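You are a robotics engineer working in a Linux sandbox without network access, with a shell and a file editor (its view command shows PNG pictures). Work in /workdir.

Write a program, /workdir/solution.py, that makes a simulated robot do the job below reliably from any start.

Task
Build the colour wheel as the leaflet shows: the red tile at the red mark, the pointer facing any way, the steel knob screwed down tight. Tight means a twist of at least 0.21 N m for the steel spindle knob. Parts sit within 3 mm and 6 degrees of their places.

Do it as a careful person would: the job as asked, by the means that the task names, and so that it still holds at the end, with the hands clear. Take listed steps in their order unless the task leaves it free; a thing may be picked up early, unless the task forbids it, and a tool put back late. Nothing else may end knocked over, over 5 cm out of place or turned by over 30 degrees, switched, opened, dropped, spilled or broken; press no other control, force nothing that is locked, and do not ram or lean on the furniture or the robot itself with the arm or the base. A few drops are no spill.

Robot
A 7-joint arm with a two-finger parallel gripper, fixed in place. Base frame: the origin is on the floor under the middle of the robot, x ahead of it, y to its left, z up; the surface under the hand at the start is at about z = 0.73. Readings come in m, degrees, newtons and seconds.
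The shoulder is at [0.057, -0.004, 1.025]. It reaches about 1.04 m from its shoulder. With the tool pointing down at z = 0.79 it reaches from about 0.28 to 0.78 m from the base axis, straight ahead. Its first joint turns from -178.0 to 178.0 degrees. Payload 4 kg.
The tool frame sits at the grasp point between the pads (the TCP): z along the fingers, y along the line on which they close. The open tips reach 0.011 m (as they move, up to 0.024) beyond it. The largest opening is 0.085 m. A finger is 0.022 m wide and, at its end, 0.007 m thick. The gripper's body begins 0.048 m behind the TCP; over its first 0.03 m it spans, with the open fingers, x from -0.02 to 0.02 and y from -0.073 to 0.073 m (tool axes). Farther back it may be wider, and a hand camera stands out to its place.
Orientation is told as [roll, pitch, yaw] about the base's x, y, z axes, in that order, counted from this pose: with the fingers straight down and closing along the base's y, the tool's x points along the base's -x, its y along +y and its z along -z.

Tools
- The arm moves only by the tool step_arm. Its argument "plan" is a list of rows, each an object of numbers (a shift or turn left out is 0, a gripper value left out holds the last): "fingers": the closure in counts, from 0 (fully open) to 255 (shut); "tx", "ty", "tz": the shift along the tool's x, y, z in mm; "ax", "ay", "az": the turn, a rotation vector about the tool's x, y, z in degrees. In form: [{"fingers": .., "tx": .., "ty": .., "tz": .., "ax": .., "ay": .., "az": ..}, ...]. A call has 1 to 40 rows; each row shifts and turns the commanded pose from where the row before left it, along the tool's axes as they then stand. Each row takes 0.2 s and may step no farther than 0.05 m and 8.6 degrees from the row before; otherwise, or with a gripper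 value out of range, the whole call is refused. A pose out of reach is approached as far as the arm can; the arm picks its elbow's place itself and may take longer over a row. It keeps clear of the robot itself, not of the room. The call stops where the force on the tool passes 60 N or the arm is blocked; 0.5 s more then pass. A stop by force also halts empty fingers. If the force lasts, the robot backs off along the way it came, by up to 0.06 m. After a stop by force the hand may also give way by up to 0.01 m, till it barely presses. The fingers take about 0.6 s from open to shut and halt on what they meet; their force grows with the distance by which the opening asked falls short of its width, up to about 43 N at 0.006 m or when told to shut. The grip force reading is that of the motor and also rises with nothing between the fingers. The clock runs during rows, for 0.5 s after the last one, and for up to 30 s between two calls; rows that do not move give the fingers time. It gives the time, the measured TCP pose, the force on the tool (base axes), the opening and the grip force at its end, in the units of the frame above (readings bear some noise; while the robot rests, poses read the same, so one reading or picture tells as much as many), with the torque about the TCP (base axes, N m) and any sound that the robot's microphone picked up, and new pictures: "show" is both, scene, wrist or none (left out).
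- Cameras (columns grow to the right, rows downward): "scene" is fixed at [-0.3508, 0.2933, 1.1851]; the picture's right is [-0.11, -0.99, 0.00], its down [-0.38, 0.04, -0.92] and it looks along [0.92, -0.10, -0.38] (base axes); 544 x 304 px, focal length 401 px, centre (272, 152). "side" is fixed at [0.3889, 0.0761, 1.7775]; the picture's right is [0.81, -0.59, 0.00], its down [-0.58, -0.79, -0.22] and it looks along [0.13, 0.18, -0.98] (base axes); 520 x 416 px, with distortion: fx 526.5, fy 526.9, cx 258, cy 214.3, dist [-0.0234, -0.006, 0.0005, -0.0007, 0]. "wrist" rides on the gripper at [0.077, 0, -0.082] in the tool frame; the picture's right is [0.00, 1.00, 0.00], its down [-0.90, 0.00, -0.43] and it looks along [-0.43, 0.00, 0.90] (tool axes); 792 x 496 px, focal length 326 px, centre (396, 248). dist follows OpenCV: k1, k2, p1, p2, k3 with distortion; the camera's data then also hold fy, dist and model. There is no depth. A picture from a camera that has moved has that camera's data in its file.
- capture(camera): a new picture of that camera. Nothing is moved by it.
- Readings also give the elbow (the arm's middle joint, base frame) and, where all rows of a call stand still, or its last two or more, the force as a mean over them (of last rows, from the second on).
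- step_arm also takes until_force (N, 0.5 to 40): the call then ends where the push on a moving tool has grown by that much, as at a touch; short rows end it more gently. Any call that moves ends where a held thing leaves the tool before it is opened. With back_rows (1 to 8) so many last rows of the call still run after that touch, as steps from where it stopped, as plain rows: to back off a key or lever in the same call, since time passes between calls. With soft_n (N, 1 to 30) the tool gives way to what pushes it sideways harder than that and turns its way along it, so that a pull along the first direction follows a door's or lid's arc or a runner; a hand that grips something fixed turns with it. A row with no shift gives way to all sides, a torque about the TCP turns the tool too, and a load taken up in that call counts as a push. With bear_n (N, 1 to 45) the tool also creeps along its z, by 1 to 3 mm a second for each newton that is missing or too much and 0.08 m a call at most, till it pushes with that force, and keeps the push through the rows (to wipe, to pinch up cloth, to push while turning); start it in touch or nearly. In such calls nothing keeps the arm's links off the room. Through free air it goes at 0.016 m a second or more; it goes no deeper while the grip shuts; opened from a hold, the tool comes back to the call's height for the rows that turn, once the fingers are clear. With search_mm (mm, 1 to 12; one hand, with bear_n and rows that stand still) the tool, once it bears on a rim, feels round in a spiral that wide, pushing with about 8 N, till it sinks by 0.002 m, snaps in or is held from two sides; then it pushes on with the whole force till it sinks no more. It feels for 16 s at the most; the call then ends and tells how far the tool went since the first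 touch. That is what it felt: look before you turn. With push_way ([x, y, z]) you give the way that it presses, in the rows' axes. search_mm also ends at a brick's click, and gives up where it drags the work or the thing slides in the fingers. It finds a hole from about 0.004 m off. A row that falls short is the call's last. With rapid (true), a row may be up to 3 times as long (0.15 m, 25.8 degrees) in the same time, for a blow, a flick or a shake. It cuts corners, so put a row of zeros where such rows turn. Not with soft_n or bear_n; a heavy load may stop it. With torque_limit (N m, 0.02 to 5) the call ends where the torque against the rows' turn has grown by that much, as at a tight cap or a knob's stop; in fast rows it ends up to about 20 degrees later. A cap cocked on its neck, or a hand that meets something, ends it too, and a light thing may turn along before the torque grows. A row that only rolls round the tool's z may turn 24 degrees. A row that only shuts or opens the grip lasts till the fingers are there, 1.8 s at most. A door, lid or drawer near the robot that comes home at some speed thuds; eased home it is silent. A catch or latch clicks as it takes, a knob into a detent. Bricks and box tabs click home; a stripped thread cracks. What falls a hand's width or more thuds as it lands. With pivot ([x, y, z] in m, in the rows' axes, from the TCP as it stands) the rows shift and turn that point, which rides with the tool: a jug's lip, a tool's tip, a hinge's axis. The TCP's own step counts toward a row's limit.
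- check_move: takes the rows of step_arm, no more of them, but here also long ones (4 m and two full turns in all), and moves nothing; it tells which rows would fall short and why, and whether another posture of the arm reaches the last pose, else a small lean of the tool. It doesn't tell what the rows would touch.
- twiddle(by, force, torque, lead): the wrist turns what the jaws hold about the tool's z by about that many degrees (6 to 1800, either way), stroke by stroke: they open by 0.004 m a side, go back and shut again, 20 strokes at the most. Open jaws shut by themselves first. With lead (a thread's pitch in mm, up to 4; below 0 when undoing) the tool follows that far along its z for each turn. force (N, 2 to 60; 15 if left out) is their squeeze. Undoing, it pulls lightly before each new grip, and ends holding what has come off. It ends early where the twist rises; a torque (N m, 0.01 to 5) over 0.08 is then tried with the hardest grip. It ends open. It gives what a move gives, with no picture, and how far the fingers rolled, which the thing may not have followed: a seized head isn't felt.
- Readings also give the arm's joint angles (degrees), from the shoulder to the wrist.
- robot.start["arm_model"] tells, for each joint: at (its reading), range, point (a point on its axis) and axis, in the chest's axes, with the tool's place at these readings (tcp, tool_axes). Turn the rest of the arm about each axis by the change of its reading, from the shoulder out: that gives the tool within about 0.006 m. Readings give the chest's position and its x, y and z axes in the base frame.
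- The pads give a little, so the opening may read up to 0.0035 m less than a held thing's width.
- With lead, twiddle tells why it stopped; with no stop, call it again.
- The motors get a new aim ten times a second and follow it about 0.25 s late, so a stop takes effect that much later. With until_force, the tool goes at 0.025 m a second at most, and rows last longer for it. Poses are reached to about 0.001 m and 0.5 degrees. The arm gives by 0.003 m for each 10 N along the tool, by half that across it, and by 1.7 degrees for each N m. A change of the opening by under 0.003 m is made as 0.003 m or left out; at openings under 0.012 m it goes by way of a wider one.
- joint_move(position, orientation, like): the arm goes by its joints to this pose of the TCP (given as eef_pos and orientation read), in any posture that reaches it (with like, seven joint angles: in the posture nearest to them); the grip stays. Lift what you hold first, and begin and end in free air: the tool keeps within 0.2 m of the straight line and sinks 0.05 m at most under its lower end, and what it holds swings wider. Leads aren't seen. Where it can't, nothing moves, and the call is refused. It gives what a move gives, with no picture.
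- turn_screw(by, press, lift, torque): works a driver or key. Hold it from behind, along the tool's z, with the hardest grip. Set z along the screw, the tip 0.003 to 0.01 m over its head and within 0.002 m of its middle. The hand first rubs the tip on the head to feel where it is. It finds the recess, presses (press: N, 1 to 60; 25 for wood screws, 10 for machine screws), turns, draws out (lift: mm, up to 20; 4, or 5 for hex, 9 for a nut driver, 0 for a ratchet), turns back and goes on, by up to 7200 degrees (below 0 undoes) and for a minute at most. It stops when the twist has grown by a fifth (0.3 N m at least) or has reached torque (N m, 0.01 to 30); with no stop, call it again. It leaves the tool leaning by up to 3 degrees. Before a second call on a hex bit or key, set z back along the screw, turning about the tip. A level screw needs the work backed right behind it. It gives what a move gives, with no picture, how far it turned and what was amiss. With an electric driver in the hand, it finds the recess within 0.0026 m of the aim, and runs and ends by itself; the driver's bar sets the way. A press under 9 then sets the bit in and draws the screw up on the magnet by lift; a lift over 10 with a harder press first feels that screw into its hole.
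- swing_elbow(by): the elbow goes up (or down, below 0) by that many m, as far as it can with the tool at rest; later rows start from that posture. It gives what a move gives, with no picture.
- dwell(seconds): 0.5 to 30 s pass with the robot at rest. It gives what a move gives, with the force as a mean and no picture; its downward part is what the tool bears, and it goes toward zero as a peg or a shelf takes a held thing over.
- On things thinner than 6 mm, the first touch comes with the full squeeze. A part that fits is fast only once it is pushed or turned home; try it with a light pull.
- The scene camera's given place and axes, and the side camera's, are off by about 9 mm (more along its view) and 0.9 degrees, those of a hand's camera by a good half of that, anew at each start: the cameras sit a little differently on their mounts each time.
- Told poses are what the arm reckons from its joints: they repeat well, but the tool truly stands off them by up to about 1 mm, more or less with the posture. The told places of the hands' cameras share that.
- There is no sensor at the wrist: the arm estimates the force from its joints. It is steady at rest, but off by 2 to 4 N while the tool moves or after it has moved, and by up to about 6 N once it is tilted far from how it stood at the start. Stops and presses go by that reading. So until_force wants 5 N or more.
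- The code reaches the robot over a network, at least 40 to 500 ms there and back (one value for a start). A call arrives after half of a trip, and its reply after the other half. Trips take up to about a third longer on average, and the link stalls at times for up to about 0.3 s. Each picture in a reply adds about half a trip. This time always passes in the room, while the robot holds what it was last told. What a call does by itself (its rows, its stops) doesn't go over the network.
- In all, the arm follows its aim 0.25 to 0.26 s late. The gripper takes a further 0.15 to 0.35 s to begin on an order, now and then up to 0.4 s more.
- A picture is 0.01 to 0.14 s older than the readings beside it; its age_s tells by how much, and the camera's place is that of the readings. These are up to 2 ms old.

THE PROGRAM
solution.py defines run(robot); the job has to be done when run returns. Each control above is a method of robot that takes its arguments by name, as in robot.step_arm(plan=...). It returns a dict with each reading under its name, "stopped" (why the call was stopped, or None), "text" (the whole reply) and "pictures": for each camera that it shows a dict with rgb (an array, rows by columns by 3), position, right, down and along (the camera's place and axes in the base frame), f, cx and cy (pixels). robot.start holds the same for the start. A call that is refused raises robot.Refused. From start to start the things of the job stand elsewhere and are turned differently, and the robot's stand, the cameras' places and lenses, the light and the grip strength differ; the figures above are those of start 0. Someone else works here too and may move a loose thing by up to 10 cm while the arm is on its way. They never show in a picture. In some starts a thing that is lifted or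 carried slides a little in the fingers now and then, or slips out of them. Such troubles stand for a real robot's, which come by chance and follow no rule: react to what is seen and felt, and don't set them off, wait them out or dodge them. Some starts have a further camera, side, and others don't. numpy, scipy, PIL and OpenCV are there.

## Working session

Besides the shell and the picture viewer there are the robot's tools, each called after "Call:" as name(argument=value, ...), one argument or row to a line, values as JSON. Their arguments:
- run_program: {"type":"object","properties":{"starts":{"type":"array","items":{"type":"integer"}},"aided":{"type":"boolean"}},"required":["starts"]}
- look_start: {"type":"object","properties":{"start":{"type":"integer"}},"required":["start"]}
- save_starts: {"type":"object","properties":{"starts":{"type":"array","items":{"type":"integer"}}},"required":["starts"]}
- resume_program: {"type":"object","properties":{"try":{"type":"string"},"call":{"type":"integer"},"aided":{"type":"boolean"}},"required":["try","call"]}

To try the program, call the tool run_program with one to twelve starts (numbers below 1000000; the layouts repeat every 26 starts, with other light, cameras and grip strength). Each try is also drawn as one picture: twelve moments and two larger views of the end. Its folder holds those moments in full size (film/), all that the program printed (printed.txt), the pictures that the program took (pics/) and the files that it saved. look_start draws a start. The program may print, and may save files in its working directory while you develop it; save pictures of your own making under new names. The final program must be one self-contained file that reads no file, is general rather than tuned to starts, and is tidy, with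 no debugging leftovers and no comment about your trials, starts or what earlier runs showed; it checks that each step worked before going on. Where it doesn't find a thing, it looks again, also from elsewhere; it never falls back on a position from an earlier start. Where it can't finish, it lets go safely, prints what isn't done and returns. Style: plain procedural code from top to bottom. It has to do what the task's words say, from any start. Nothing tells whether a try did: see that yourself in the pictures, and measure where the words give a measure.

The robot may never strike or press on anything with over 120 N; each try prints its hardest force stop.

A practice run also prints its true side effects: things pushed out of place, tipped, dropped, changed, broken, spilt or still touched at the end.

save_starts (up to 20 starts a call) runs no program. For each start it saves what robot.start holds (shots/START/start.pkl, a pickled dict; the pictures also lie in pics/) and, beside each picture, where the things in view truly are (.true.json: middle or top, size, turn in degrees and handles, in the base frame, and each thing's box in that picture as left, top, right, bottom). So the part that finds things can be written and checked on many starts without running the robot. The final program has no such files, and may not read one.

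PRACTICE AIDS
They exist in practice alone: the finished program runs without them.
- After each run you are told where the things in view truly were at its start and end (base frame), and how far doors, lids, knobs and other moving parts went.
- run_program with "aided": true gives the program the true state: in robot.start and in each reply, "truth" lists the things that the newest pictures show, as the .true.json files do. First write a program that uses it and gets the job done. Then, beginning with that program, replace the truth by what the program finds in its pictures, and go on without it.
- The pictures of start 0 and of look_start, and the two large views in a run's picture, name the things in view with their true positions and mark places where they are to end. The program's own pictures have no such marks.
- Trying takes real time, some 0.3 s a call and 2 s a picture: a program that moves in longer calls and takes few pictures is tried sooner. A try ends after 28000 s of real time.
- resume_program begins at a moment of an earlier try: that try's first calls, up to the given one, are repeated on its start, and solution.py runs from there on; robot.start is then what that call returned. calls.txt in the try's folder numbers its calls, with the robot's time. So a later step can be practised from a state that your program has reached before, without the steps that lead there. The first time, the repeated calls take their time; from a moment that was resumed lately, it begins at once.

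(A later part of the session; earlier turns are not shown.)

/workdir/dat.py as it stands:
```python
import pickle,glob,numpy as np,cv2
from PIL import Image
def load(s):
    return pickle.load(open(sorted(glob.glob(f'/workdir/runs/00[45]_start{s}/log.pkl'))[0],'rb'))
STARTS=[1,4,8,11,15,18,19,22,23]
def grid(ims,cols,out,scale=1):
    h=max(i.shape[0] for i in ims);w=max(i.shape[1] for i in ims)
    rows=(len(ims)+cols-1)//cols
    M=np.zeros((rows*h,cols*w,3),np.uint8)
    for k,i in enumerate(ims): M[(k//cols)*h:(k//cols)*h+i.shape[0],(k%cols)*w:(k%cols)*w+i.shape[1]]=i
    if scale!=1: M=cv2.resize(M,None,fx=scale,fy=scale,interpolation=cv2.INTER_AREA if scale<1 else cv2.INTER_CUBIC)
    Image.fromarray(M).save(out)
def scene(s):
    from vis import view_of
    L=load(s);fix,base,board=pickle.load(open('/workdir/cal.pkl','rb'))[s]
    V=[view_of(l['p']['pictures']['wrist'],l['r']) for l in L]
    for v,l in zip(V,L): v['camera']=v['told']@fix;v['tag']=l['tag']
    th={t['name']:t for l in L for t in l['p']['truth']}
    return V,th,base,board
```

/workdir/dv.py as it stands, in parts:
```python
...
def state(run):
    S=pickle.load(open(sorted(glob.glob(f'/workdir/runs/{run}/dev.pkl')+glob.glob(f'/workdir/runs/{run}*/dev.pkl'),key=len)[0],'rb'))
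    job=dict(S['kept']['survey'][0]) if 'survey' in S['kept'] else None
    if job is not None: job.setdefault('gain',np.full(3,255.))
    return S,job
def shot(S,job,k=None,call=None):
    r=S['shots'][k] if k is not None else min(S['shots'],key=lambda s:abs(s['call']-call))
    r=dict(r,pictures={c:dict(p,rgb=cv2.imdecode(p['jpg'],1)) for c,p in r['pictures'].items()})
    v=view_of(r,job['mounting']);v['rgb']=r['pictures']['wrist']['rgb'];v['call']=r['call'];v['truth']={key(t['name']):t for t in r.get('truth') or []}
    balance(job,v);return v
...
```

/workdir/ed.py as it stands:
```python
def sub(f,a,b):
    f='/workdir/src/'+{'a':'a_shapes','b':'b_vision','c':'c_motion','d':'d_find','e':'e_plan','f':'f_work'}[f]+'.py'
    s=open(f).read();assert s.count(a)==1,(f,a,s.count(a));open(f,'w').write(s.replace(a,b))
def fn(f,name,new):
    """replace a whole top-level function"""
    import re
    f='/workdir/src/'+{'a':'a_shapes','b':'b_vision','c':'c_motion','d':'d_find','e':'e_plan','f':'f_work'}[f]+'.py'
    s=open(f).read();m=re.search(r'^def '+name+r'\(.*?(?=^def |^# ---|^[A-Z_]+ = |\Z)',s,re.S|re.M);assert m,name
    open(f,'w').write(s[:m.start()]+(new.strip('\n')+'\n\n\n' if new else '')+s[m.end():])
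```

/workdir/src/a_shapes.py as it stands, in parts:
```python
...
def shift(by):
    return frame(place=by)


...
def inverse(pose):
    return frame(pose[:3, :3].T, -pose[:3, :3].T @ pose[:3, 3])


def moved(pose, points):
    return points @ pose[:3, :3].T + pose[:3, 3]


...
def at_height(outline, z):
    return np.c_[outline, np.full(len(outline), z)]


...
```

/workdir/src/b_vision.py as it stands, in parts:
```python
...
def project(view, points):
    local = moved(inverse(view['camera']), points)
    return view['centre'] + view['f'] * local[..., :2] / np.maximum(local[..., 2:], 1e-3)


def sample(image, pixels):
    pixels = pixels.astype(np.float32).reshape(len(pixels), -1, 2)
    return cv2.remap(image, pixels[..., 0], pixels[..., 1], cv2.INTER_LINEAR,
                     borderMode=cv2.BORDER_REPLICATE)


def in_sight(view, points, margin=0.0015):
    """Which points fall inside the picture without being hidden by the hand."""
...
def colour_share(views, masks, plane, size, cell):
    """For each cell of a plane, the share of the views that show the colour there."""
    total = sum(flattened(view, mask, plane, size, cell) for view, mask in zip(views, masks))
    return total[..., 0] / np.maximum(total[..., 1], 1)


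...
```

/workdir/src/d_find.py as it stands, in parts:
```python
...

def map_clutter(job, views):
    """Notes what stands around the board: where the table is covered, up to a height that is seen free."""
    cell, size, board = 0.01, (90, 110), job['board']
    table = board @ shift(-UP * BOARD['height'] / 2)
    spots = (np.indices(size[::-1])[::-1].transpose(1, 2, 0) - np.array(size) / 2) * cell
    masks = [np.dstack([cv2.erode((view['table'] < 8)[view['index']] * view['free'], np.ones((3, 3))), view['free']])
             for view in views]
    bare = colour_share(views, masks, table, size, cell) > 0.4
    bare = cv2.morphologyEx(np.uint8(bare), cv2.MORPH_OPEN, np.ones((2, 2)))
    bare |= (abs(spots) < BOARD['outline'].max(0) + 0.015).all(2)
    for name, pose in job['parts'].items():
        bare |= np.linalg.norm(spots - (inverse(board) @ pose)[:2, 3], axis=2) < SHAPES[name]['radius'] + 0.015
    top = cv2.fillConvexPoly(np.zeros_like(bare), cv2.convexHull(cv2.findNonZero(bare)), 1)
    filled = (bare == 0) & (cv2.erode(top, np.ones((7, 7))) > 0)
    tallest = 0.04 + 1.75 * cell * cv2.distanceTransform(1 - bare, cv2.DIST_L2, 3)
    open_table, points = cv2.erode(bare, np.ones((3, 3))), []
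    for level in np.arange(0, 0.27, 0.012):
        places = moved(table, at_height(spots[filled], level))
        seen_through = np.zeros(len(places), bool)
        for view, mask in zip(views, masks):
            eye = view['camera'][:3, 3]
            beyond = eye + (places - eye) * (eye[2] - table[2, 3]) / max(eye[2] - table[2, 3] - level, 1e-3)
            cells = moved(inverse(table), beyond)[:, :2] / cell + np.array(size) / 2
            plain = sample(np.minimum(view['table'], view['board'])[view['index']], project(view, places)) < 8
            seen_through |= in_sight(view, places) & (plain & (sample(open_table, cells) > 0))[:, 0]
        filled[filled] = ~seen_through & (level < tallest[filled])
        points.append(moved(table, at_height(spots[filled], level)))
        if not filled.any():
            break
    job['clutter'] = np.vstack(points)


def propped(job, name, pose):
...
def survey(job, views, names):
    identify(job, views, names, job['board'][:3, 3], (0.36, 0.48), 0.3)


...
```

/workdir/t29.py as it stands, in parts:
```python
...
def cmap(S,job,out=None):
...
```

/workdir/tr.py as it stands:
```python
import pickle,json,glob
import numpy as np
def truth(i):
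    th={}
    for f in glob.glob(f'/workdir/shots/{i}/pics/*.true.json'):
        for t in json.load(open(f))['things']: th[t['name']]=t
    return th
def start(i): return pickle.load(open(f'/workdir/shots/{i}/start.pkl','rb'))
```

```bash
cd /workdir; cat src/e_plan.py src/f_work.py dev_tail.py
```

```text
# ---------------------------------------------------------------- choosing grasps

def pinches(name, pose):
    """Ways to pinch a part: the middle between the pads, the line they close on, and the width."""
    if name in TILES:
        ways = [((0, 0), 90, 0.044), ((0, 0.0153), 0, 0.068),
                ((-0.005, 0.0033), -22.2, 0.0628), ((0.005, 0.0033), 22.2, 0.0628)]
    elif name == 'pointer':
        ways = [((0, 0), 90, 0.019)]
    elif name == 'knob':
        ways = [((0, 0), way, 0.029) for way in range(15, 180, 30)]
    else:
        level = np.degrees(np.arctan2(-pose[2, 0], pose[2, 1]))
        ways = [((0, 0), level + way, 2 * SHAPES[name]['radius']) for way in range(0, 180, 15)]
    return [(moved(pose, np.r_[middle, 0]), pose[:3, :3] @ turn(UP, way + back) @ X, width)
            for middle, way, width in ways for back in (0, 180)]


def grasps(name, pose):
    """Tool poses that hold a part, each with its width and a cost for lean and for a short bite."""
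    height, foot, found = SHAPES[name]['height'], SHAPES[name]['foot'], []
    axis = pose[:3, 2] * -np.sign(pose[2, 2] + 1e-9)
    contact = np.outer(np.linspace(foot - 0.47 * height, 0.47 * height, 16), pose[:3, 2])
    for middle, across, width in pinches(name, pose):
        down = unit(across * across[2] - UP)
        for along in [turn(across, lean) @ down for lean in range(-45, 46, 9)] + [axis]:
            lean, askew = angle(along, -UP), angle(along, axis)
            if lean > 50:
                continue
            axes = np.c_[np.cross(across, along), across, along]
            for slide in (0, 0.006 * np.sign(axes[2, 0]))[:1 + (abs(axes[2, 0]) > 0.25)]:
                for depth in np.arange(-0.0025, 0.007, 0.0015):
                    x, _, z = (contact @ axes - [slide, 0, depth]).T
                    bite = np.clip((0.011 - abs(x)) / 0.003, 0, 1) * np.clip(-z / 0.002, 0, 1)
                    bite = 1000 * (height - foot) * bite.mean()
                    if bite > 3:
                        cost = 0.3 * max(0, 8 - bite) ** 2 + 0.03 * lean + 0.05 * askew + 100 * abs(slide)
                        cost += 6 * (name in TILES and width > 0.05)
                        place = middle + axes @ [slide, 0, depth - tip_reach(width)]
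                        found.append((cost, frame(axes, place), width))
    return sorted(found, key=lambda grasp: grasp[0])


def crowding(job, balls, opening, poses):
    """A cost for how tightly the hand fits at these poses; infinite where it doesn't."""
    boxes, gap = hand_boxes(opening), 1
    for pose in poses:
        gap = min(gap, clearance(job, balls, boxes, pose))
        if gap < 0.0005:
            return np.inf
    return 0.8 * max(0, 3.5 - 1000 * gap) ** 2 + 0.1 * max(0, 10 - 1000 * gap)


def plan_release(job, balls, name, hold, width, target):
    """The best way to set a held part down as target, or one that looks the same: (cost, pose, drop)."""
    options = []
    for yaw in [0] if name in TILES and distance(target, seat(job['base'], name)) < 0.01 else range(0, 360, 30):
        for flip in (0, 180):
            pose = target @ frame(turn(UP, yaw) @ turn(Y, flip))
            tool = pose @ inverse(hold)
            if tool[2, 2] < -0.25 and not overreach(job['arm'], shift(UP * 0.04) @ tool).any():
                options += [(250 * drop + crowding(job, balls, width + 0.006, [shift(UP * drop) @ tool]), pose, drop)
                            for drop in (0, 0.002, 0.004, 0.007, 0.01, 0.013)]
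    best = np.inf, None, 0
    for cost, pose, drop in sorted(options, key=lambda option: option[0]):
        if cost < best[0]:
            ends = [posture(job['arm'], shift(UP * up) @ pose @ inverse(hold)) for up in (0, 0.04)]
            if all(joints is not None for joints in ends):
                cost += max(0, abs(ends[0][6]) - 130) / 30
                best = min(best, (cost, pose, drop), key=lambda option: option[0])
    return best


def free_spot(job, balls, name):
    """A level pose for the part on a bare stretch of the board, well within reach."""
    spots = board_spots(job, 0.015, SHAPES[name]['radius'] + 0.005)
    standing = balls[balls[:, 2] > spots[0, 2] + 0.002]
    room = np.array([np.linalg.norm(standing[:, :2] - spot[:2], axis=1).min() for spot in spots])
    out = np.linalg.norm((spots - job['arm']['shoulder'])[:, :2], axis=1)
    way = np.linalg.norm(spots - job['parts'][name][:3, 3], axis=1)
    merit = np.minimum(room, SHAPES[name]['radius'] + 0.035) - np.maximum(0, abs(out - 0.52) - 0.14) - 0.03 * way
    return shift(spots[merit.argmax()] + UP * SHAPES[name]['height'] / 2)


def fits_spindle(hold):
    """The knob can only be turned if it is held on the tool's axis."""
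    return tilt(hold) < 3 and np.linalg.norm(hold[:2, 3]) < 0.002


def plan_grasp(job, name):
    """The best (tool pose, width) for taking a part: straight to its seat, or else to a free spot."""
    pose, balls, arm = job['parts'][name], obstacles(job, name), job['arm']
    spot, onward = free_spot(job, balls, name), {}
    least, best = np.inf, None
    for cost, tool, width in grasps(name, pose):
        if cost >= least:
            break
        approach = [tool @ shift(-UP * back) for back in (0, 0.02, STAND_OFF)]
        if overreach(arm, shift(UP * 0.02) @ tool).any():
            continue
        cost += max(crowding(job, balls, width + 0.012, approach), crowding(job, balls, width, [tool]))
        if cost >= least:
            continue
        hold = inverse(tool) @ pose
        key = tuple(np.round(np.r_[hold[:3, 2] * 20, hold[:3, 3] * 2000, width * 1000, hold[:3, 1] * (name in TILES)]))
        if key not in onward:
            direct = name != 'knob' or fits_spindle(hold)
            onward[key] = plan_release(job, balls, name, hold, width, seat(job['base'], name))[0] if direct else np.inf
            if onward[key] > 12:
                onward[key] = min(onward[key], 12 + plan_release(job, balls, name, hold, width, spot)[0])
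        if cost + onward[key] < least and all(posture(arm, step) is not None for step in approach[::2]):
            least, best = cost + onward[key], (tool, width)
            job['why'] = f'cost {cost:.1f}+{onward[key]:.1f} lean {angle(tool[:3, 2], -UP):.0f} w {width * 1000:.0f} hold {np.round(hold[:3, 3] * 1000, 1)}'  #DEV
    return best


# ---------------------------------------------------------------- handling the parts

def pick(job, name):
    """Takes a part from where it was last seen. Tells whether it is in the fingers."""
    grasp = plan_grasp(job, name)
    if grasp is None:
        log(' no grasp', name); keep(job, [], 'nograsp')  #DEV
        return False
    log(' grasp', name, job['why'], level=2)  #DEV
    tool, width = grasp
    pose = job['parts'][name]
    hold = inverse(tool) @ pose
    set_fingers(job, width + 0.012)
    travel(job, tool @ shift(-UP * STAND_OFF))
    view = picture(job)
    balance(job, view)
    pose = fit([view], SHAPES[name], pose, [5, 4, 3, 2, 2], [0.001, 0.001, 0.0001, 0.002, 0.002, 0.01])
    log(' pre', name, round(edge_support(view, SHAPES[name], pose), 2), mm(pose_gap(job['parts'][name], pose)), level=2 if edge_support(view, SHAPES[name], pose) > 0.5 else 1)  #DEV
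    if edge_support(view, SHAPES[name], pose) < 0.35:
        return False
    job['parts'][name], tool = pose, pose @ inverse(hold)
    settle(job, tool @ shift(-UP * 0.028))
    if not glide(job, [tool], stride=0.003, until_force=8):
        set_fingers(job, 0)
        log(' grip', name, job['reading']['width'], job['reading']['ft_force'], mm(pose_gap(tool, job['tool'])), level=2)  #DEV
        if -0.005 < job['reading']['width'] - width < 0.003:
            hold[:3, 3] += (inverse(job['tool']) @ tool)[:3, 3] * [1, 0, 1]
            job['held'], job['hold'], job['held_width'] = name, hold, width
            glide(job, [shift(UP * 0.018) @ job['aim']], stride=0.01)
            return job['held'] is not None
        set_fingers(job, width + 0.012)
    log(' pick failed', name, job['reading']['stopped'], mm(pose_gap(tool, job['tool'])))  #DEV
    glide(job, [job['aim'] @ shift(-UP * STAND_OFF)])
    return False


def check_hold(job):
    """Takes a picture and finds in it how the part sits in the fingers. Returns the view.

    One view tells little about depth, so the part keeps its height unless the edges show a slide.
    """
    view = picture(job)
    balance(job, view)
    if job['held']:
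        shape, across = SHAPES[job['held']], unit(view['tool'][:3, 1] * [1, 1, 0])
        back = inverse(frame(np.c_[np.cross(across, UP), across, UP]))
        own = dict(view, camera=back @ view['camera'], tool=back @ view['tool'])
        pose = own['tool'] @ job['hold']
        kept = fit([own], shape, pose, [7, 5, 4, 3, 2, 2], [0.001, 0.0005, 0.00005, 0.001, 0.001, 0.003])
        slid = [fit([own], shape, about(pose[:3, 3], Y, tip) @ shift([x, 0, z]) @ pose,
                    [9, 7, 5, 4, 3, 2, 2], [0.002, 0.0005, 0.003, 0.003, 0.15, 0.003])
                for x, z in ((0, 0), (0, -0.006), (0.006, 0), (-0.006, 0)) for tip in (0, -15, 15)]
        best = max([kept] + slid, key=lambda fitted: edge_support(own, shape, fitted) + 0.08 * (fitted is kept))
        slid = max(slid, key=lambda fitted: edge_support(own, shape, fitted))  #DEV
        log(' hold', job['held'], round(edge_support(own, shape, kept), 2), mm(pose_gap(pose, kept)), round(edge_support(own, shape, slid), 2), mm(pose_gap(pose, slid)), 'true', true_hold(job, back, pose), level=2 if best is kept else 1)  #DEV
        job['hold'] = inverse(own['tool']) @ best
    return view


def let_go(job):
    """Opens the fingers a little and takes them up and away."""
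    name, job['held'] = job['held'], None
    if name:
        job['parts'][name] = job['tool'] @ job['hold']
        set_fingers(job, job['held_width'] + 0.006)
    glide(job, [shift(UP * 0.035) @ job['aim']], stride=0.012)


def park(job):
    """Sets the held part down flat on a free spot of the board."""
    name, balls = job['held'], obstacles(job)
    spot = free_spot(job, balls, name)
    _, pose, drop = plan_release(job, balls, name, job['hold'], job['held_width'], spot)
    if pose is None:
        pose, drop = job['parts'][name], 0.001
    log(' park', name, np.round(pose[:3, 3], 3), drop)  #DEV
    travel(job, shift(UP * 0.03) @ pose @ inverse(job['hold']))
    check_hold(job)
    if job['held']:
        glide(job, [shift(UP * (drop + 0.0005)) @ pose @ inverse(job['hold'])], stride=0.002, until_force=6)
    let_go(job)


def entry_height(name):
    """How far above its seat a part first meets the spindle, or the tiles beside it."""
    if name in TILES:
        return TILE['height']
    return SPINDLE_LENGTH - sum(SHAPES[other]['height'] for other in STACK[:STACK.index(name)])


def feel_for_hole(job):
    """Bears down lightly and feels round until the part sinks onto its pegs or the spindle."""
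    down = (-job['tool'][2, :3]).tolist()
    reading = job['robot'].step_arm(plan=[{}] * 3, bear_n=6, search_mm=4, push_way=down)
    log(reading['text'].replace('\n', ' '), mm(pose_gap(job['tool'], tool_of(reading))))  #DEV
    job['aim'] = tool_of(reading)
    take_note(job, reading)


def put_on(job, name):
    """Lowers the held part onto its pegs or the spindle and lets go. Tells whether it went on."""
    entry, misses = entry_height(name), 0
    for _ in range(5):
        planned = job['hold']
        cost, pose, drop = plan_release(job, obstacles(job), name, planned, job['held_width'], seat(job['base'], name))
        if misses == 2 or cost > 15 or name == 'knob' and not fits_spindle(planned):
            return False
        travel(job, shift(UP * (entry + 0.014)) @ pose @ inverse(planned))
        view = check_hold(job)
        if not job['held']:
            return False
        if distance(planned, job['hold']) > 0.003 or angle(planned[:3, 2], job['hold'][:3, 2]) > 3:
            continue
        base = fit([view], BASE, job['base'], [4, 3, 2, 2], [0.0005, 0.0005, 0.0001] + [1e-4] * 3)
        log(' base', name, mm(pose_gap(job['base'], base))[:3], round(edge_support(view, BASE, base), 2), 'drop', drop, level=2)  #DEV
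        tool = base @ inverse(job['base']) @ pose @ inverse(job['hold'])
        settle(job, shift(UP * (entry + 0.003)) @ tool)
        started = max(drop, entry - 0.008)
        stopped = glide(job, [shift(UP * started) @ tool], stride=0.001, until_force=6)
        log(' enter', name, bool(stopped), mm(pose_gap(tool, job['tool'])), job['reading']['ft_force'], level=1 if stopped else 2)  #DEV
        if stopped and job['held'] and job['tool'][2, 3] - tool[2, 3] > started + 0.002:
            feel_for_hole(job)
        elif job['held'] and name != 'knob':
            stopped = glide(job, [shift(UP * drop) @ tool], stride=0.003, until_force=8)
            log(' insert', name, bool(stopped), mm(pose_gap(tool, job['tool'])), job['reading']['ft_force'], level=1 if stopped else 2)  #DEV
        short = job['tool'][2, 3] - tool[2, 3]
        if not job['held']:
            return False
        if short < started + 0.002:
            if name == 'knob':
                tighten(job, tool[2, 3])
            let_go(job)
            job['parts'][name] = pose
            return True
        misses += 1
        glide(job, [shift(UP * (entry + 0.014 - short)) @ job['aim']], stride=0.01)
    return False


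def tighten(job, lowest):
    """Turns the knob down its thread until the twist rises. Lowest is the tool's height by then."""
    axis = job['tool'][:2, 3]
    job['held'] = None
    for _ in range(8):
        reading = job['robot'].twiddle(by=900, force=15, torque=TIGHT, lead=THREAD_PITCH)
        log('twiddle', reading['stopped'], reading['fingers rolled'], np.round((reading['eef_pos'] - np.r_[axis, lowest]) * 1000, 1), reading['orientation'], reading['wrist_torque'])  #DEV
        job['aim'] = tool_of(reading)
        take_note(job, reading)
        if reading['stopped']:
            break
        yaw = reading['orientation'][2]
        glide(job, [frame(turn(UP, yaw) @ FINGERS_DOWN, np.r_[axis, lowest + 0.003])], stride=0.002)


def in_place(job, name):
    pose, target = job['parts'][name], seat(job['base'], name)
    turned = angle(pose[:3, 1], target[:3, 1]) if name in TILES else 0
    return distance(pose, target) < 0.003 and tilt(pose) < 5 and turned < 5


def install(job, name):
    """Brings one part to its place, looking again after every try. Tells whether it is there."""
    for attempt in range(10):
        if not locate(job, name):
            return False
        if in_place(job, name):
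            log('DONE', name, attempt, mm(pose_gap(seat(job['base'], name), job['parts'][name]))[:3], level=1 if attempt > 1 else 2)  #DEV
            job['done'].append(name)
            return True
        if pick(job, name) and not put_on(job, name) and job['held']:
            park(job)
    return False


def run(robot):
    start = robot.start
    job = dict(robot=robot, arm=arm_of(start), reading=start, tool=tool_of(start), aim=tool_of(start),
               mounting=CAMERA, gain=np.full(3, 255.0), clutter=np.empty((0, 3)), parts={}, done=[], held=None)
    view = find_base(job)
    if view is None:
        print('Not done: the base of the colour wheel was not found.')
        return
    views = calibrate_camera(job, view)
    views += sweep(job, [(0, -0.22), (0, 0.22)], (-45, -150, -315))
    survey(job, views, TILES + STACK)
    map_clutter(job, views)
    keep(job, views, 'survey')  #DEV
    for name in TILES + STACK:
        if not install(job, name):
            print('Not done:', ', '.join(other for other in TILES + STACK if other not in job['done']))
            break
    glide(job, [shift(UP * 0.05) @ job['aim']])


# ---- development harness
import pickle, time, traceback, copy
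_run = run
_LOG = []
_TRUTH = {}
def _key(n): return {'brass': 'spacer', 'steel': 'knob', 'wooden': 'pointer'}.get(n.split()[0], n.split()[0])
def log(*a, level=1):
    _LOG.append(f"{level} [{_STATE['calls']}] " + ' '.join(map(str, a)))
def mm(gap): return np.round(gap * np.repeat([1000, 57.3], 3), 1)
def versus(job, name, pose):
    if pose is None: return 'none'
    t = _TRUTH.get(name)
    if t is None: return f'at {np.round(pose[:3, 3], 3)} tilt {tilt(pose):.0f}'
    return f"err {np.round((pose[:3, 3] - t['centre']) * 1000, 1)} tilt {tilt(pose):.0f}/{t['tilt']}"
def true_hold(job, back, pose):
    t = _TRUTH.get(job['held'])
    return None if t is None else (np.round((moved(back, np.array(t['centre'])) - pose[:3, 3]) * 1000, 1).tolist(), t['tilt'])
def keep(job, views, tag):
    _STATE['kept'][tag] = (copy.deepcopy({k: v for k, v in job.items() if k not in ('robot', 'reading')}), [v['number'] for v in views])
_STATE = dict(calls=0, kept={}, shots=[])
class _Robot:
    def __init__(s, robot): s.r = robot; s.start = robot.start; s.Refused = robot.Refused
    def __getattr__(s, name):
        def call(**k):
            _STATE['calls'] += 1
            r = getattr(s.r, name)(**k)
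            for t in r.get('truth') or []: _TRUTH[_key(t['name'])] = t
            if r.get('pictures'):
                _STATE['shots'].append({k: v for k, v in r.items() if k != 'pictures'} | dict(call=_STATE['calls'], pictures={c: {k: v for k, v in p.items() if k != 'rgb'} | dict(jpg=cv2.imencode('.png', p['rgb'])[1]) for c, p in r['pictures'].items()}))
            extra = [l for l in r['text'].split('\n') if l.split(':')[0] not in ('t','eef_pos','orientation','ft_force','mean force','wrist_torque','width','finger_force','joint angles','elbow','chest position','chest axes','fingers rolled','strokes',"joints allow a turn about the tool's z of") and 'png' not in l and 'commanded pose now lies' not in l]
            if extra: log('   text', name, ' | '.join(extra)[:300])
            return r
        return call
_view_of = view_of
def view_of(reading, mounting):
    return _view_of(reading, mounting) | dict(number=len(_STATE['shots']) - 1)
def run(robot):
    np.set_printoptions(suppress=True, linewidth=170)
    t0 = time.process_time()
    _LOG.clear(); _TRUTH.clear(); _STATE.update(calls=0, kept={}, shots=[])
    try:
        _run(_Robot(robot))
    except Exception:
        log(traceback.format_exc(), level=0)
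        print('CRASH')
    log('cpu', round(time.process_time() - t0), 'pictures', len(_STATE['shots']))
    open('dev.log', 'w').write('\n'.join(_LOG) + '\n')
    pickle.dump(_STATE, open('dev.pkl', 'wb'))
```

```bash
cd /workdir; cat t38.py; echo ------; cat t15.py; echo -----; cat dv.py; echo ----; cat sets.py; echo ----; cat ed.py; ls runs
```

```text
from sets import *
from t29 import cmap
ims=[]
for r in sys.argv[1:]:
    S,job=state(r)
    V=[shot(S,job,k=k) for k in S['kept']['survey'][1]];job['parts']={};survey(job,V,TILES+STACK);map_clutter(job,V)
    ims.append(cmap(S,job)[1])
grid(ims,3,'v/a.png')
------
from tr import *
import glob,time,sys
def log(*a,**k): pass
for f in sorted(glob.glob('src/[a-e]_*.py')): exec(open(f).read())
np.set_printoptions(suppress=True,linewidth=170,precision=3)
def key(n): return {'brass':'spacer','steel':'knob','wooden':'pointer'}.get(n.split()[0],n.split()[0])
for i in map(int,sys.argv[1:]):
    s=start(i);arm=arm_of(s);th=truth(i)
    if i+26<40: th=truth(i+26)|th
    if 'colour wheel base' not in th: continue
    b=np.array(th['colour wheel base']['centre']);b[2]=.7468
    base=frame(turn(UP,45),b)
    job=dict(arm=arm,base=base,board=base@inverse(BASE_ON_BOARD),clutter=np.zeros((0,3)),parts={},held=None)
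    for n,t in th.items():
        if key(n) in SHAPES:
            R=turn(UP,t['yaw'])
            if t['tilt']==90: R=R@turn(Y,90)
            elif t['tilt']:
                l=moved(inverse(job['board']),np.array(t['centre']));k=np.argmax(abs(l[:2])-BOARD['outline'].max(0))
                out=job['board'][:3,k]*np.sign(l[k]);R=turn(np.cross(UP,out),t['tilt'])@R
            job['parts'][key(n)]=frame(R,t['centre'])
    print('start',i)
    for n in TILES+STACK:
        if n in job['parts']:
            t=time.time();job['why']=None
            g=plan_grasp(job,n);print('  ',n,round(tilt(job['parts'][n])),job['why'],round(time.time()-t,1))
        job['parts'][n]=seat(base,n)
-----
import pickle,glob,sys,time
from dat import grid
def log(*a,level=1):
    if level<2: print(*a)
def mm(gap): return np.round(gap * np.repeat([1000, 57.3], 3), 1)
for f in sorted(glob.glob('/workdir/src/*.py')): exec(open(f).read())
np.set_printoptions(suppress=True,linewidth=170,precision=3)
def key(n): return {'brass':'spacer','steel':'knob','wooden':'pointer'}.get(n.split()[0],n.split()[0])
def versus(job,name,pose): return '' if pose is None else f'{pose[:3,3]} {tilt(pose):.0f}'
def state(run):
    S=pickle.load(open(sorted(glob.glob(f'/workdir/runs/{run}/dev.pkl')+glob.glob(f'/workdir/runs/{run}*/dev.pkl'),key=len)[0],'rb'))
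    job=dict(S['kept']['survey'][0]) if 'survey' in S['kept'] else None
    if job is not None: job.setdefault('gain',np.full(3,255.))
    return S,job
def shot(S,job,k=None,call=None):
    r=S['shots'][k] if k is not None else min(S['shots'],key=lambda s:abs(s['call']-call))
    r=dict(r,pictures={c:dict(p,rgb=cv2.imdecode(p['jpg'],1)) for c,p in r['pictures'].items()})
    v=view_of(r,job['mounting']);v['rgb']=r['pictures']['wrist']['rgb'];v['call']=r['call'];v['truth']={key(t['name']):t for t in r.get('truth') or []}
    balance(job,v);return v
def draw(v,items,centre=None,half=90,z=3):
    c=project(v,centre if centre is not None else items[0][1][:3,3]);x0,y0=np.round(c-half).astype(int)
    im=cv2.warpAffine(v['rgb'],np.float32([[z,0,-x0*z+(z-1)/2],[0,z,-y0*z+(z-1)/2]]),(2*half*z,2*half*z),flags=cv2.INTER_CUBIC)
    for (n,P),col in zip(items,[(255,0,255),(0,255,0),(0,255,255),(255,255,0)]*5):
        pts,_,_=shape_edges(v,SHAPES[n] if isinstance(n,str) else n,P);pts=pts[in_sight(v,pts)]
        for p in (project(v,pts)-[x0,y0])*z+(z-1)/2: cv2.circle(im,tuple(int(a) for a in np.round(p*16)),16,col,-1,cv2.LINE_AA,4)
    cv2.putText(im,str(v['call']),(4,16),0,.6,(255,0,0),2)
    return im
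----
from dv import *
import dat
def sets(which=None):
    """survey views of each data set, with job and truth"""
    C=pickle.load(open('/workdir/cal2.pkl','rb'))
    for s in dat.STARTS:
        if which and str(s) not in which: continue
        job=dict(C[s],gain=np.full(3,255.),parts={},clutter=np.empty((0,3)),done=[],held=None);V=[];T={}
        for l in dat.load(s):
            v=view_of(dict(l['r'],pictures=l['p']['pictures']),job['mounting']);v['rgb']=l['p']['pictures']['wrist']['rgb'];v['call']=s
            balance(job,v);V.append(v);T.update({key(t['name']):t for t in l['p']['truth']})
        yield str(s),job,V,T
    for d in sorted(glob.glob('/workdir/runs/*/dev.pkl')):
        r=d.split('/')[-2]
        if which and r not in which: continue
        S,job=state(r+'/')if False else state(r)
        if job is None: continue
        if r.startswith('007'): job.update(C[7])
        V=[];T={}
        for k in S['kept']['survey'][1]:
            v=shot(S,job,k=k);V.append(v)
            for n,t in v['truth'].items(): T.setdefault(n,t)
        if T: yield r,dict(job,parts={}),V,T
----
def sub(f,a,b):
    f='/workdir/src/'+{'a':'a_shapes','b':'b_vision','c':'c_motion','d':'d_find','e':'e_plan','f':'f_work'}[f]+'.py'
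    s=open(f).read();assert s.count(a)==1,(f,a,s.count(a));open(f,'w').write(s.replace(a,b))
def fn(f,name,new):
    """replace a whole top-level function"""
    import re
    f='/workdir/src/'+{'a':'a_shapes','b':'b_vision','c':'c_motion','d':'d_find','e':'e_plan','f':'f_work'}[f]+'.py'
    s=open(f).read();m=re.search(r'^def '+name+r'\(.*?(?=^def |^# ---|^[A-Z_]+ = |\Z)',s,re.S|re.M);assert m,name
    open(f,'w').write(s[:m.start()]+(new.strip('\n')+'\n\n\n' if new else '')+s[m.end():])
003_start0
004_start23
005_start1
005_start11
005_start15
005_start18
005_start19
005_start22
005_start4
005_start8
006_start1
007_start7
008_start0
008_start19
008_start23
008_start4
008_start8
008_start9
010_start0
011_start4
012_start4
```

View /workdir/start0/pics/000_scene.png

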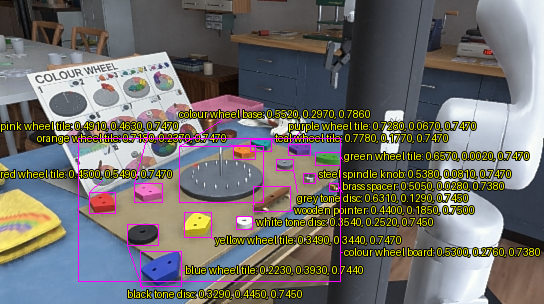

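```bash
cd /workdir; cat t29.py; python - <<'E'
from ed import *
sub('d',"""    filled = (bare == 0) & (cv2.erode(top, np.ones((7, 7))) > 0)
""","""    covered = cv2.morphologyEx(1 - bare, cv2.MORPH_OPEN, np.ones((5, 5)))
    filled = covered & cv2.erode(top, np.ones((7, 7))) > 0
""")
E
time python t38.py 008_start8 008_start23 008_start4 008_start0 008_start19 008_start9
```

```text
from dv import *
def cmap(S,job,out=None):
    V=[shot(S,job,k=k) for k in S['kept']['survey'][1]]
    cell,size=.002,(450,550);table=job['board']@shift(-UP*.0045)
    F=[flattened(v,np.dstack([v['rgb']*v['free'][...,None],v['free']]).astype(np.float32),table,size,cell) for v in V]
    T=sum(F);im=np.uint8(T[...,:3]/np.maximum(T[...,3:],1e-3)).copy();im2=im.copy()
    P=moved(inverse(table),job['clutter'])
    for x,y,z in P[np.argsort(P[:,2])]:
        c=cv2.applyColorMap(np.uint8([[min(255,z/.25*255)]]),cv2.COLORMAP_JET)[0,0][::-1]
        cv2.circle(im2,(int(x/cell+size[0]/2),int(y/cell+size[1]/2)),2,tuple(int(a) for a in c),-1)
    return [im[::-1],im2[::-1]]
if __name__=='__main__':
    S,job=state('007');job.update(pickle.load(open('cal2.pkl','rb'))[7])
    grid(cmap(S,job),2,'v/a.png')
 seen spacer 0.54 [0.682 0.143 0.747] 90 []Traceback (most recent call last):
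  File "/workdir/t38.py", line 6, in <module>
    V=[shot(S,job,k=k) for k in S['kept']['survey'][1]];job['parts']={};survey(job,V,TILES+STACK);map_clutter(job,V)
                                ~~~~~~~~~^^^^^^^^^^
KeyError: 'survey'

real	3m21.529s
user	3m34.219s
sys	0m0.860s
```

View /workdir/v/a.png

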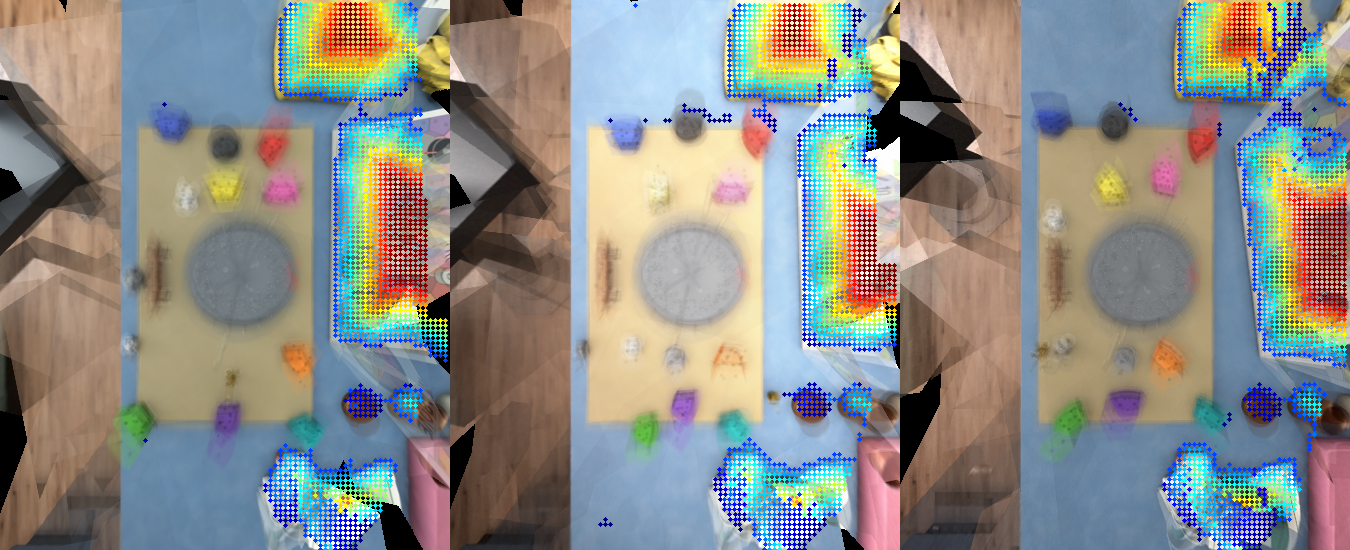

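```bash
cd /workdir; cat > t39.py <<'E'
from sets import *
out={}
for r in ['008_start8','008_start23','008_start4','008_start0','008_start9','007_start7']:
    S,job=state(r)
    V=[shot(S,job,k=k) for k in S['kept']['survey'][1]];job['parts']={};survey(job,V,TILES+STACK);out[r]=job
pickle.dump(out,open('surv.pkl','wb'))
E
cat > t38.py <<'E'
from sets import *
from t29 import cmap
ims=[];J=pickle.load(open('surv.pkl','rb'))
for r in sys.argv[1:] or list(J):
    S,_=state(r);job=J[r]
    V=[shot(S,job,k=k) for k in S['kept']['survey'][1]];map_clutter(job,V)
    ims.append(cmap(S,job)[1])
pickle.dump(J,open('surv2.pkl','wb'))
grid(ims,3,'v/a.png')
E
time python t39.py; time python t38.py
```

```text
 seen spacer 0.54 [0.682 0.143 0.747] 90 []
 unseen [('red', 0), ('orange', 0), ('yellow', 0), ('green', 0), ('teal', 0), ('blue', 0), ('purple', 0), ('pink', 0), ('black', 0), ('grey', 0), ('white', 0), ('spacer', 0), ('pointer', 0), ('knob', 0)]
real	1m45.139s
user	2m2.360s
sys	0m1.156s
Traceback (most recent call last):
  File "/workdir/t38.py", line 6, in <module>
    V=[shot(S,job,k=k) for k in S['kept']['survey'][1]];map_clutter(job,V)
                                                        ~~~~~~~~~~~^^^^^^^
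  File "<string>", line 96, in map_clutter
  File "<string>", line 17, in sample
ValueError: cannot reshape array of size 0 into shape (0,newaxis,2)

real	2m54.802s
user	2m59.412s
sys	0m0.220s
```

View /workdir/v/a.png

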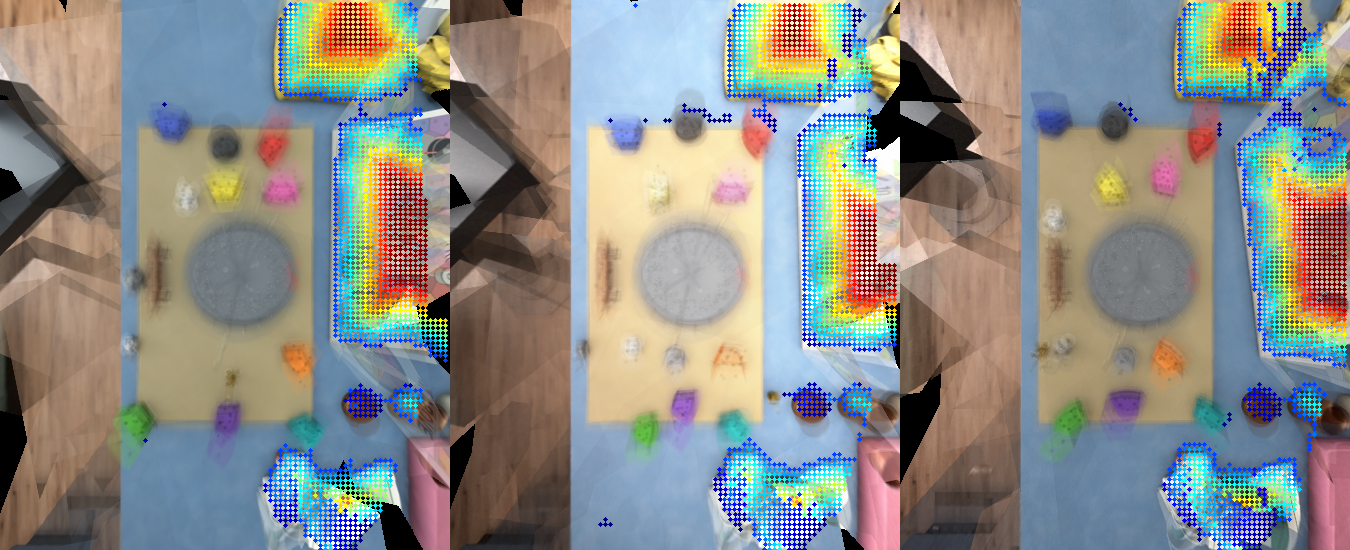

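```bash
cd /workdir; uptime; python -m cProfile -s tottime t38.py 008_start8 2>&1 | head -25
```

```text
 13:28:10 up  4:35,  0 users,  load average: 0.86, 0.90, 0.55
         738210 function calls (722625 primitive calls) in 38.574 seconds

   Ordered by: internal time

   ncalls  tottime  percall  cumtime  percall filename:lineno(function)
    20998   36.498    0.002   36.498    0.002 {applyColorMap}
     2271    0.342    0.000    0.342    0.000 {method 'reduce' of 'numpy.ufunc' objects}
       29    0.195    0.007    0.195    0.007 {method 'argsort' of 'numpy.ndarray' objects}
       28    0.171    0.006    0.171    0.006 {imdecode}
       28    0.133    0.005    0.611    0.022 <string>:199(balance)
       56    0.119    0.002    0.179    0.003 <string>:222(oddness)
        1    0.102    0.102    0.547    0.547 <string>:72(map_clutter)
      350    0.093    0.000    0.402    0.001 <string>:22(in_sight)
        1    0.092    0.092   37.117   37.117 t29.py:2(cmap)
        6    0.084    0.014    0.084    0.014 {method 'encode' of 'ImagingEncoder' objects}
       28    0.046    0.002    0.255    0.009 _arraysetops_impl.py:348(_unique1d)
       56    0.044    0.001    0.044    0.001 _shape_base_impl.py:676(dstack)
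       28    0.039    0.001    0.039    0.001 {warpPerspective}
       28    0.036    0.001    0.036    0.001 {GaussianBlur}
    67/64    0.033    0.000    0.036    0.001 {built-in method _imp.create_dynamic}
      383    0.031    0.000    0.031    0.000 {built-in method marshal.loads}
       28    0.029    0.001    0.069    0.002 <string>:150(flattened)
    83992    0.020    0.000    0.020    0.000 t29.py:10(<genexpr>)
    407/1    0.018    0.000   38.575   38.575 {built-in method builtins.exec}
     2581    0.016    0.000    0.016    0.000 <string>:64(moved)
```

```bash
cd /workdir; python - <<'E'
from ed import *
fn('d','map_clutter','''
def map_clutter(job, views):
    """Notes what stands around the board: where the table is covered, up to a height that is seen free."""
    cell, size, board = 0.01, (90, 110), job['board']
    table = board @ shift(-UP * BOARD['height'] / 2)
    spots = (np.indices(size[::-1])[::-1].transpose(1, 2, 0) - np.array(size) / 2) * cell
    masks = [np.dstack([cv2.erode((view['table'] < 8)[view['index']] * view['free'], np.ones((3, 3))), view['free']])
             for view in views]
    bare = colour_share(views, masks, table, size, cell) > 0.4
    bare = cv2.morphologyEx(np.uint8(bare), cv2.MORPH_OPEN, np.ones((2, 2)))
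    bare |= (abs(spots) < BOARD['outline'].max(0) + 0.015).all(2)
    for name, pose in job['parts'].items():
        bare |= np.linalg.norm(spots - (inverse(board) @ pose)[:2, 3], axis=2) < SHAPES[name]['radius'] + 0.015
    table_top = cv2.fillConvexPoly(np.zeros_like(bare), cv2.convexHull(cv2.findNonZero(bare)), 1)
    covered = cv2.morphologyEx(1 - bare, cv2.MORPH_OPEN, np.ones((5, 5))) & cv2.erode(table_top, np.ones((7, 7)))
    heights = np.where(covered, 0.04 + 1.75 * cell * cv2.distanceTransform(1 - bare, cv2.DIST_L2, 3), -1.0)
    heights, open_table, levels = heights.clip(max=0.27), cv2.erode(bare, np.ones((3, 3))), np.arange(0, 0.27, 0.012)
    for view in views:
        eye, plain = view['camera'][:3, 3], np.minimum(view['table'], view['board'])[view['index']]
        drop = eye[2] - table[2, 3]
        for level in levels[1:]:
            standing = heights >= level
            if level < drop and standing.any():
                places = moved(table, at_height(spots[standing], level))
                behind = moved(inverse(table), eye + (places - eye) * drop / (drop - level))[:, :2]
                through = (sample(plain, project(view, places)) < 8) & (
                    sample(open_table, behind / cell + np.array(size) / 2) > 0)
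                heights[standing] = np.where(through[:, 0] & in_sight(view, places), level - 0.001, heights[standing])
    inner = cv2.erode(heights, np.ones((3, 3))) - 0.012
    job['clutter'] = moved(table, np.vstack([at_height(spots[(heights >= level) & (inner < level)], level)
                                             for level in levels]))
''')
s=open('t29.py').read().replace("c=cv2.applyColorMap(np.uint8([[min(255,z/.25*255)]]),cv2.COLORMAP_JET)[0,0][::-1]","c=JET[int(np.clip(z/.25*255,0,255))][::-1]").replace("def cmap","JET=cv2.applyColorMap(np.arange(256,dtype=np.uint8)[None],cv2.COLORMAP_JET)[0]\ndef cmap")
open('t29.py','w').write(s)
E
sed -i 's/ims.append(cmap/print(len(job["clutter"]));ims.append(cmap/' t38.py; time python t38.py 008_start8 008_start23 008_start4 008_start0 008_start9
```

```text
6183
6183
6639
6403
5697
real	0m7.694s
user	0m11.955s
sys	0m0.467s
```

View /workdir/v/a.png

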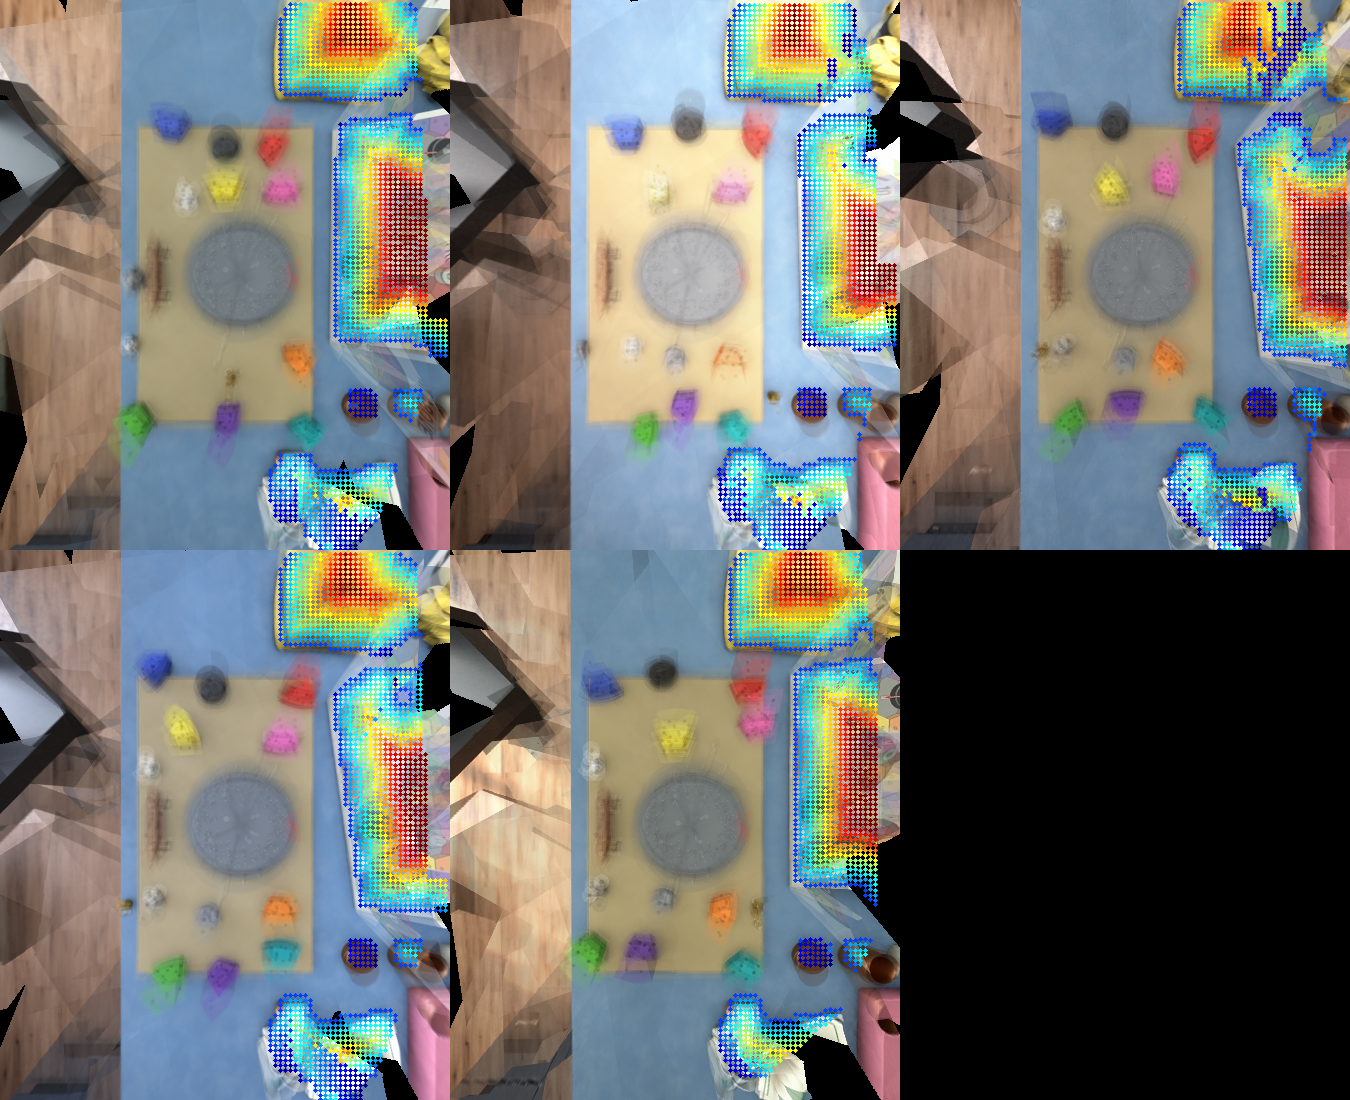

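```bash
cd /workdir; sed -e "s/clutter=np.zeros((0,3))/clutter=moved(base@inverse(BASE_ON_BOARD)@inverse(J['board']),J['clutter'])/" -e "s/^for i in map/import pickle\nJ=pickle.load(open('surv2.pkl','rb'))['008_start8']\nfor i in map/" -e "s/g=plan_grasp(job,n);print(/g=plan_grasp(job,n)\n            if g is None or eval(job['why'].split()[1])>4 or time.time()-t>5: print(/" t15.py > t40.py; (python t40.py 0 1 2 3 4 5 6 7 8 9 10 11 12 > o1.txt 2>&1 &  python t40.py 13 14 15 16 17 18 19 20 21 22 23 24 25 > o2.txt 2>&1; wait); cat o1.txt o2.txt
```

```text
start 0
   black 0 cost 0.9+3.7 lean 0 w 56 hold [ 0.  0. 18.] 4.8
   spacer 90 cost 6.4+2.3 lean 27 w 16 hold [ 0.  -0.  24.1] 4.8
start 1
   black 0 cost 0.9+3.7 lean 0 w 56 hold [ 0.  0. 18.] 4.7
   grey 23 cost 1.7+0.6 lean 19 w 44 hold [ 0.   0.  20.2] 6.3
   white 28 cost 2.4+1.7 lean 14 w 32 hold [ 0.   0.  21.7] 10.3
start 2
   blue 20 cost 1.2+3.1 lean 20 w 44 hold [-0.  -0.  21.7] 0.6
   black 0 cost 0.9+3.7 lean 0 w 56 hold [ 0.  0. 18.] 4.2
start 5
   black 0 cost 0.9+3.7 lean 0 w 56 hold [ 0.  0. 18.] 6.1
   white 34 cost 4.6+1.6 lean 20 w 32 hold [ 6.   0.  21.7] 16.2
start 6
   black 0 cost 0.9+3.7 lean 0 w 56 hold [ 0.  0. 18.] 4.8
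   white 31 cost 3.3+2.3 lean 17 w 32 hold [-0.   0.  21.7] 17.9
   spacer 0 cost 5.6+0.5 lean 18 w 16 hold [-6.   0.  24.1] 1.8
start 7
   yellow 0 cost 1.2+3.1 lean 9 w 44 hold [-0.  -0.  21.7] 4.8
   black 0 cost 0.9+3.7 lean 0 w 56 hold [ 0.  0. 18.] 3.9
start 8
   black 0 cost 0.9+3.7 lean 0 w 56 hold [ 0.  0. 18.] 4.1
   grey 20 cost 2.0+1.2 lean 14 w 44 hold [ 0.   0.  20.2] 9.3
start 9
   black 18 cost 1.7+3.0 lean 9 w 56 hold [ 0.  0. 18.] 19.6
start 10
   purple 11 cost 7.6+3.8 lean 14 w 68 hold [-15.   -0.   13.5] 6.7
   black 0 cost 0.9+3.7 lean 0 w 56 hold [ 0.  0. 18.] 3.8
start 11
   teal 19 cost 9.4+4.7 lean 18 w 63 hold [ 5.1 -5.9 18.6] 2.4
   black 15 cost 1.6+3.0 lean 7 w 56 hold [-0.  0. 18.] 20.3
   spacer 90 None 1.0
start 12
   red 0 cost 7.2+2.5 lean 9 w 63 hold [-1.2  5.9 17.8] 14.1
   orange 0 cost 3.1+3.1 lean 18 w 44 hold [-6.  -0.  21.7] 0.3
   pink 0 cost 7.2+3.9 lean 9 w 63 hold [-1.2 -5.9 17.8] 5.0
   black 16 cost 1.6+3.0 lean 8 w 56 hold [ 0.  0. 18.] 10.9
   white 27 cost 2.2+1.4 lean 16 w 32 hold [ 0.   0.  21.7] 7.0
start 13
   black 0 cost 0.9+3.7 lean 0 w 56 hold [ 0.  0. 18.] 5.4
   spacer 90 None 1.2
start 15
   teal 13 cost 9.2+3.8 lean 28 w 68 hold [-12.1   0.   25.9] 8.1
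   black 0 cost 0.9+3.7 lean 0 w 56 hold [ 0.  0. 18.] 4.5
   white 28 cost 2.4+1.7 lean 14 w 32 hold [ 0.   0.  21.7] 11.1
start 17
   black 0 cost 0.9+3.7 lean 0 w 56 hold [ 0.  0. 18.] 7.0
start 18
   blue 21 cost 7.8+0.4 lean 41 w 44 hold [ 6.  -0.  23.2] 5.8
   black 0 cost 0.9+3.7 lean 0 w 56 hold [ 0.  0. 18.] 4.3
   white 30 cost 2.5+1.9 lean 14 w 32 hold [ 0.   0.  21.7] 15.0
start 21
   teal 0 cost 4.8+0.5 lean 36 w 44 hold [ 6.   0.  21.7] 0.3
   black 0 cost 0.9+3.7 lean 0 w 56 hold [ 0.  0. 18.] 4.3
```

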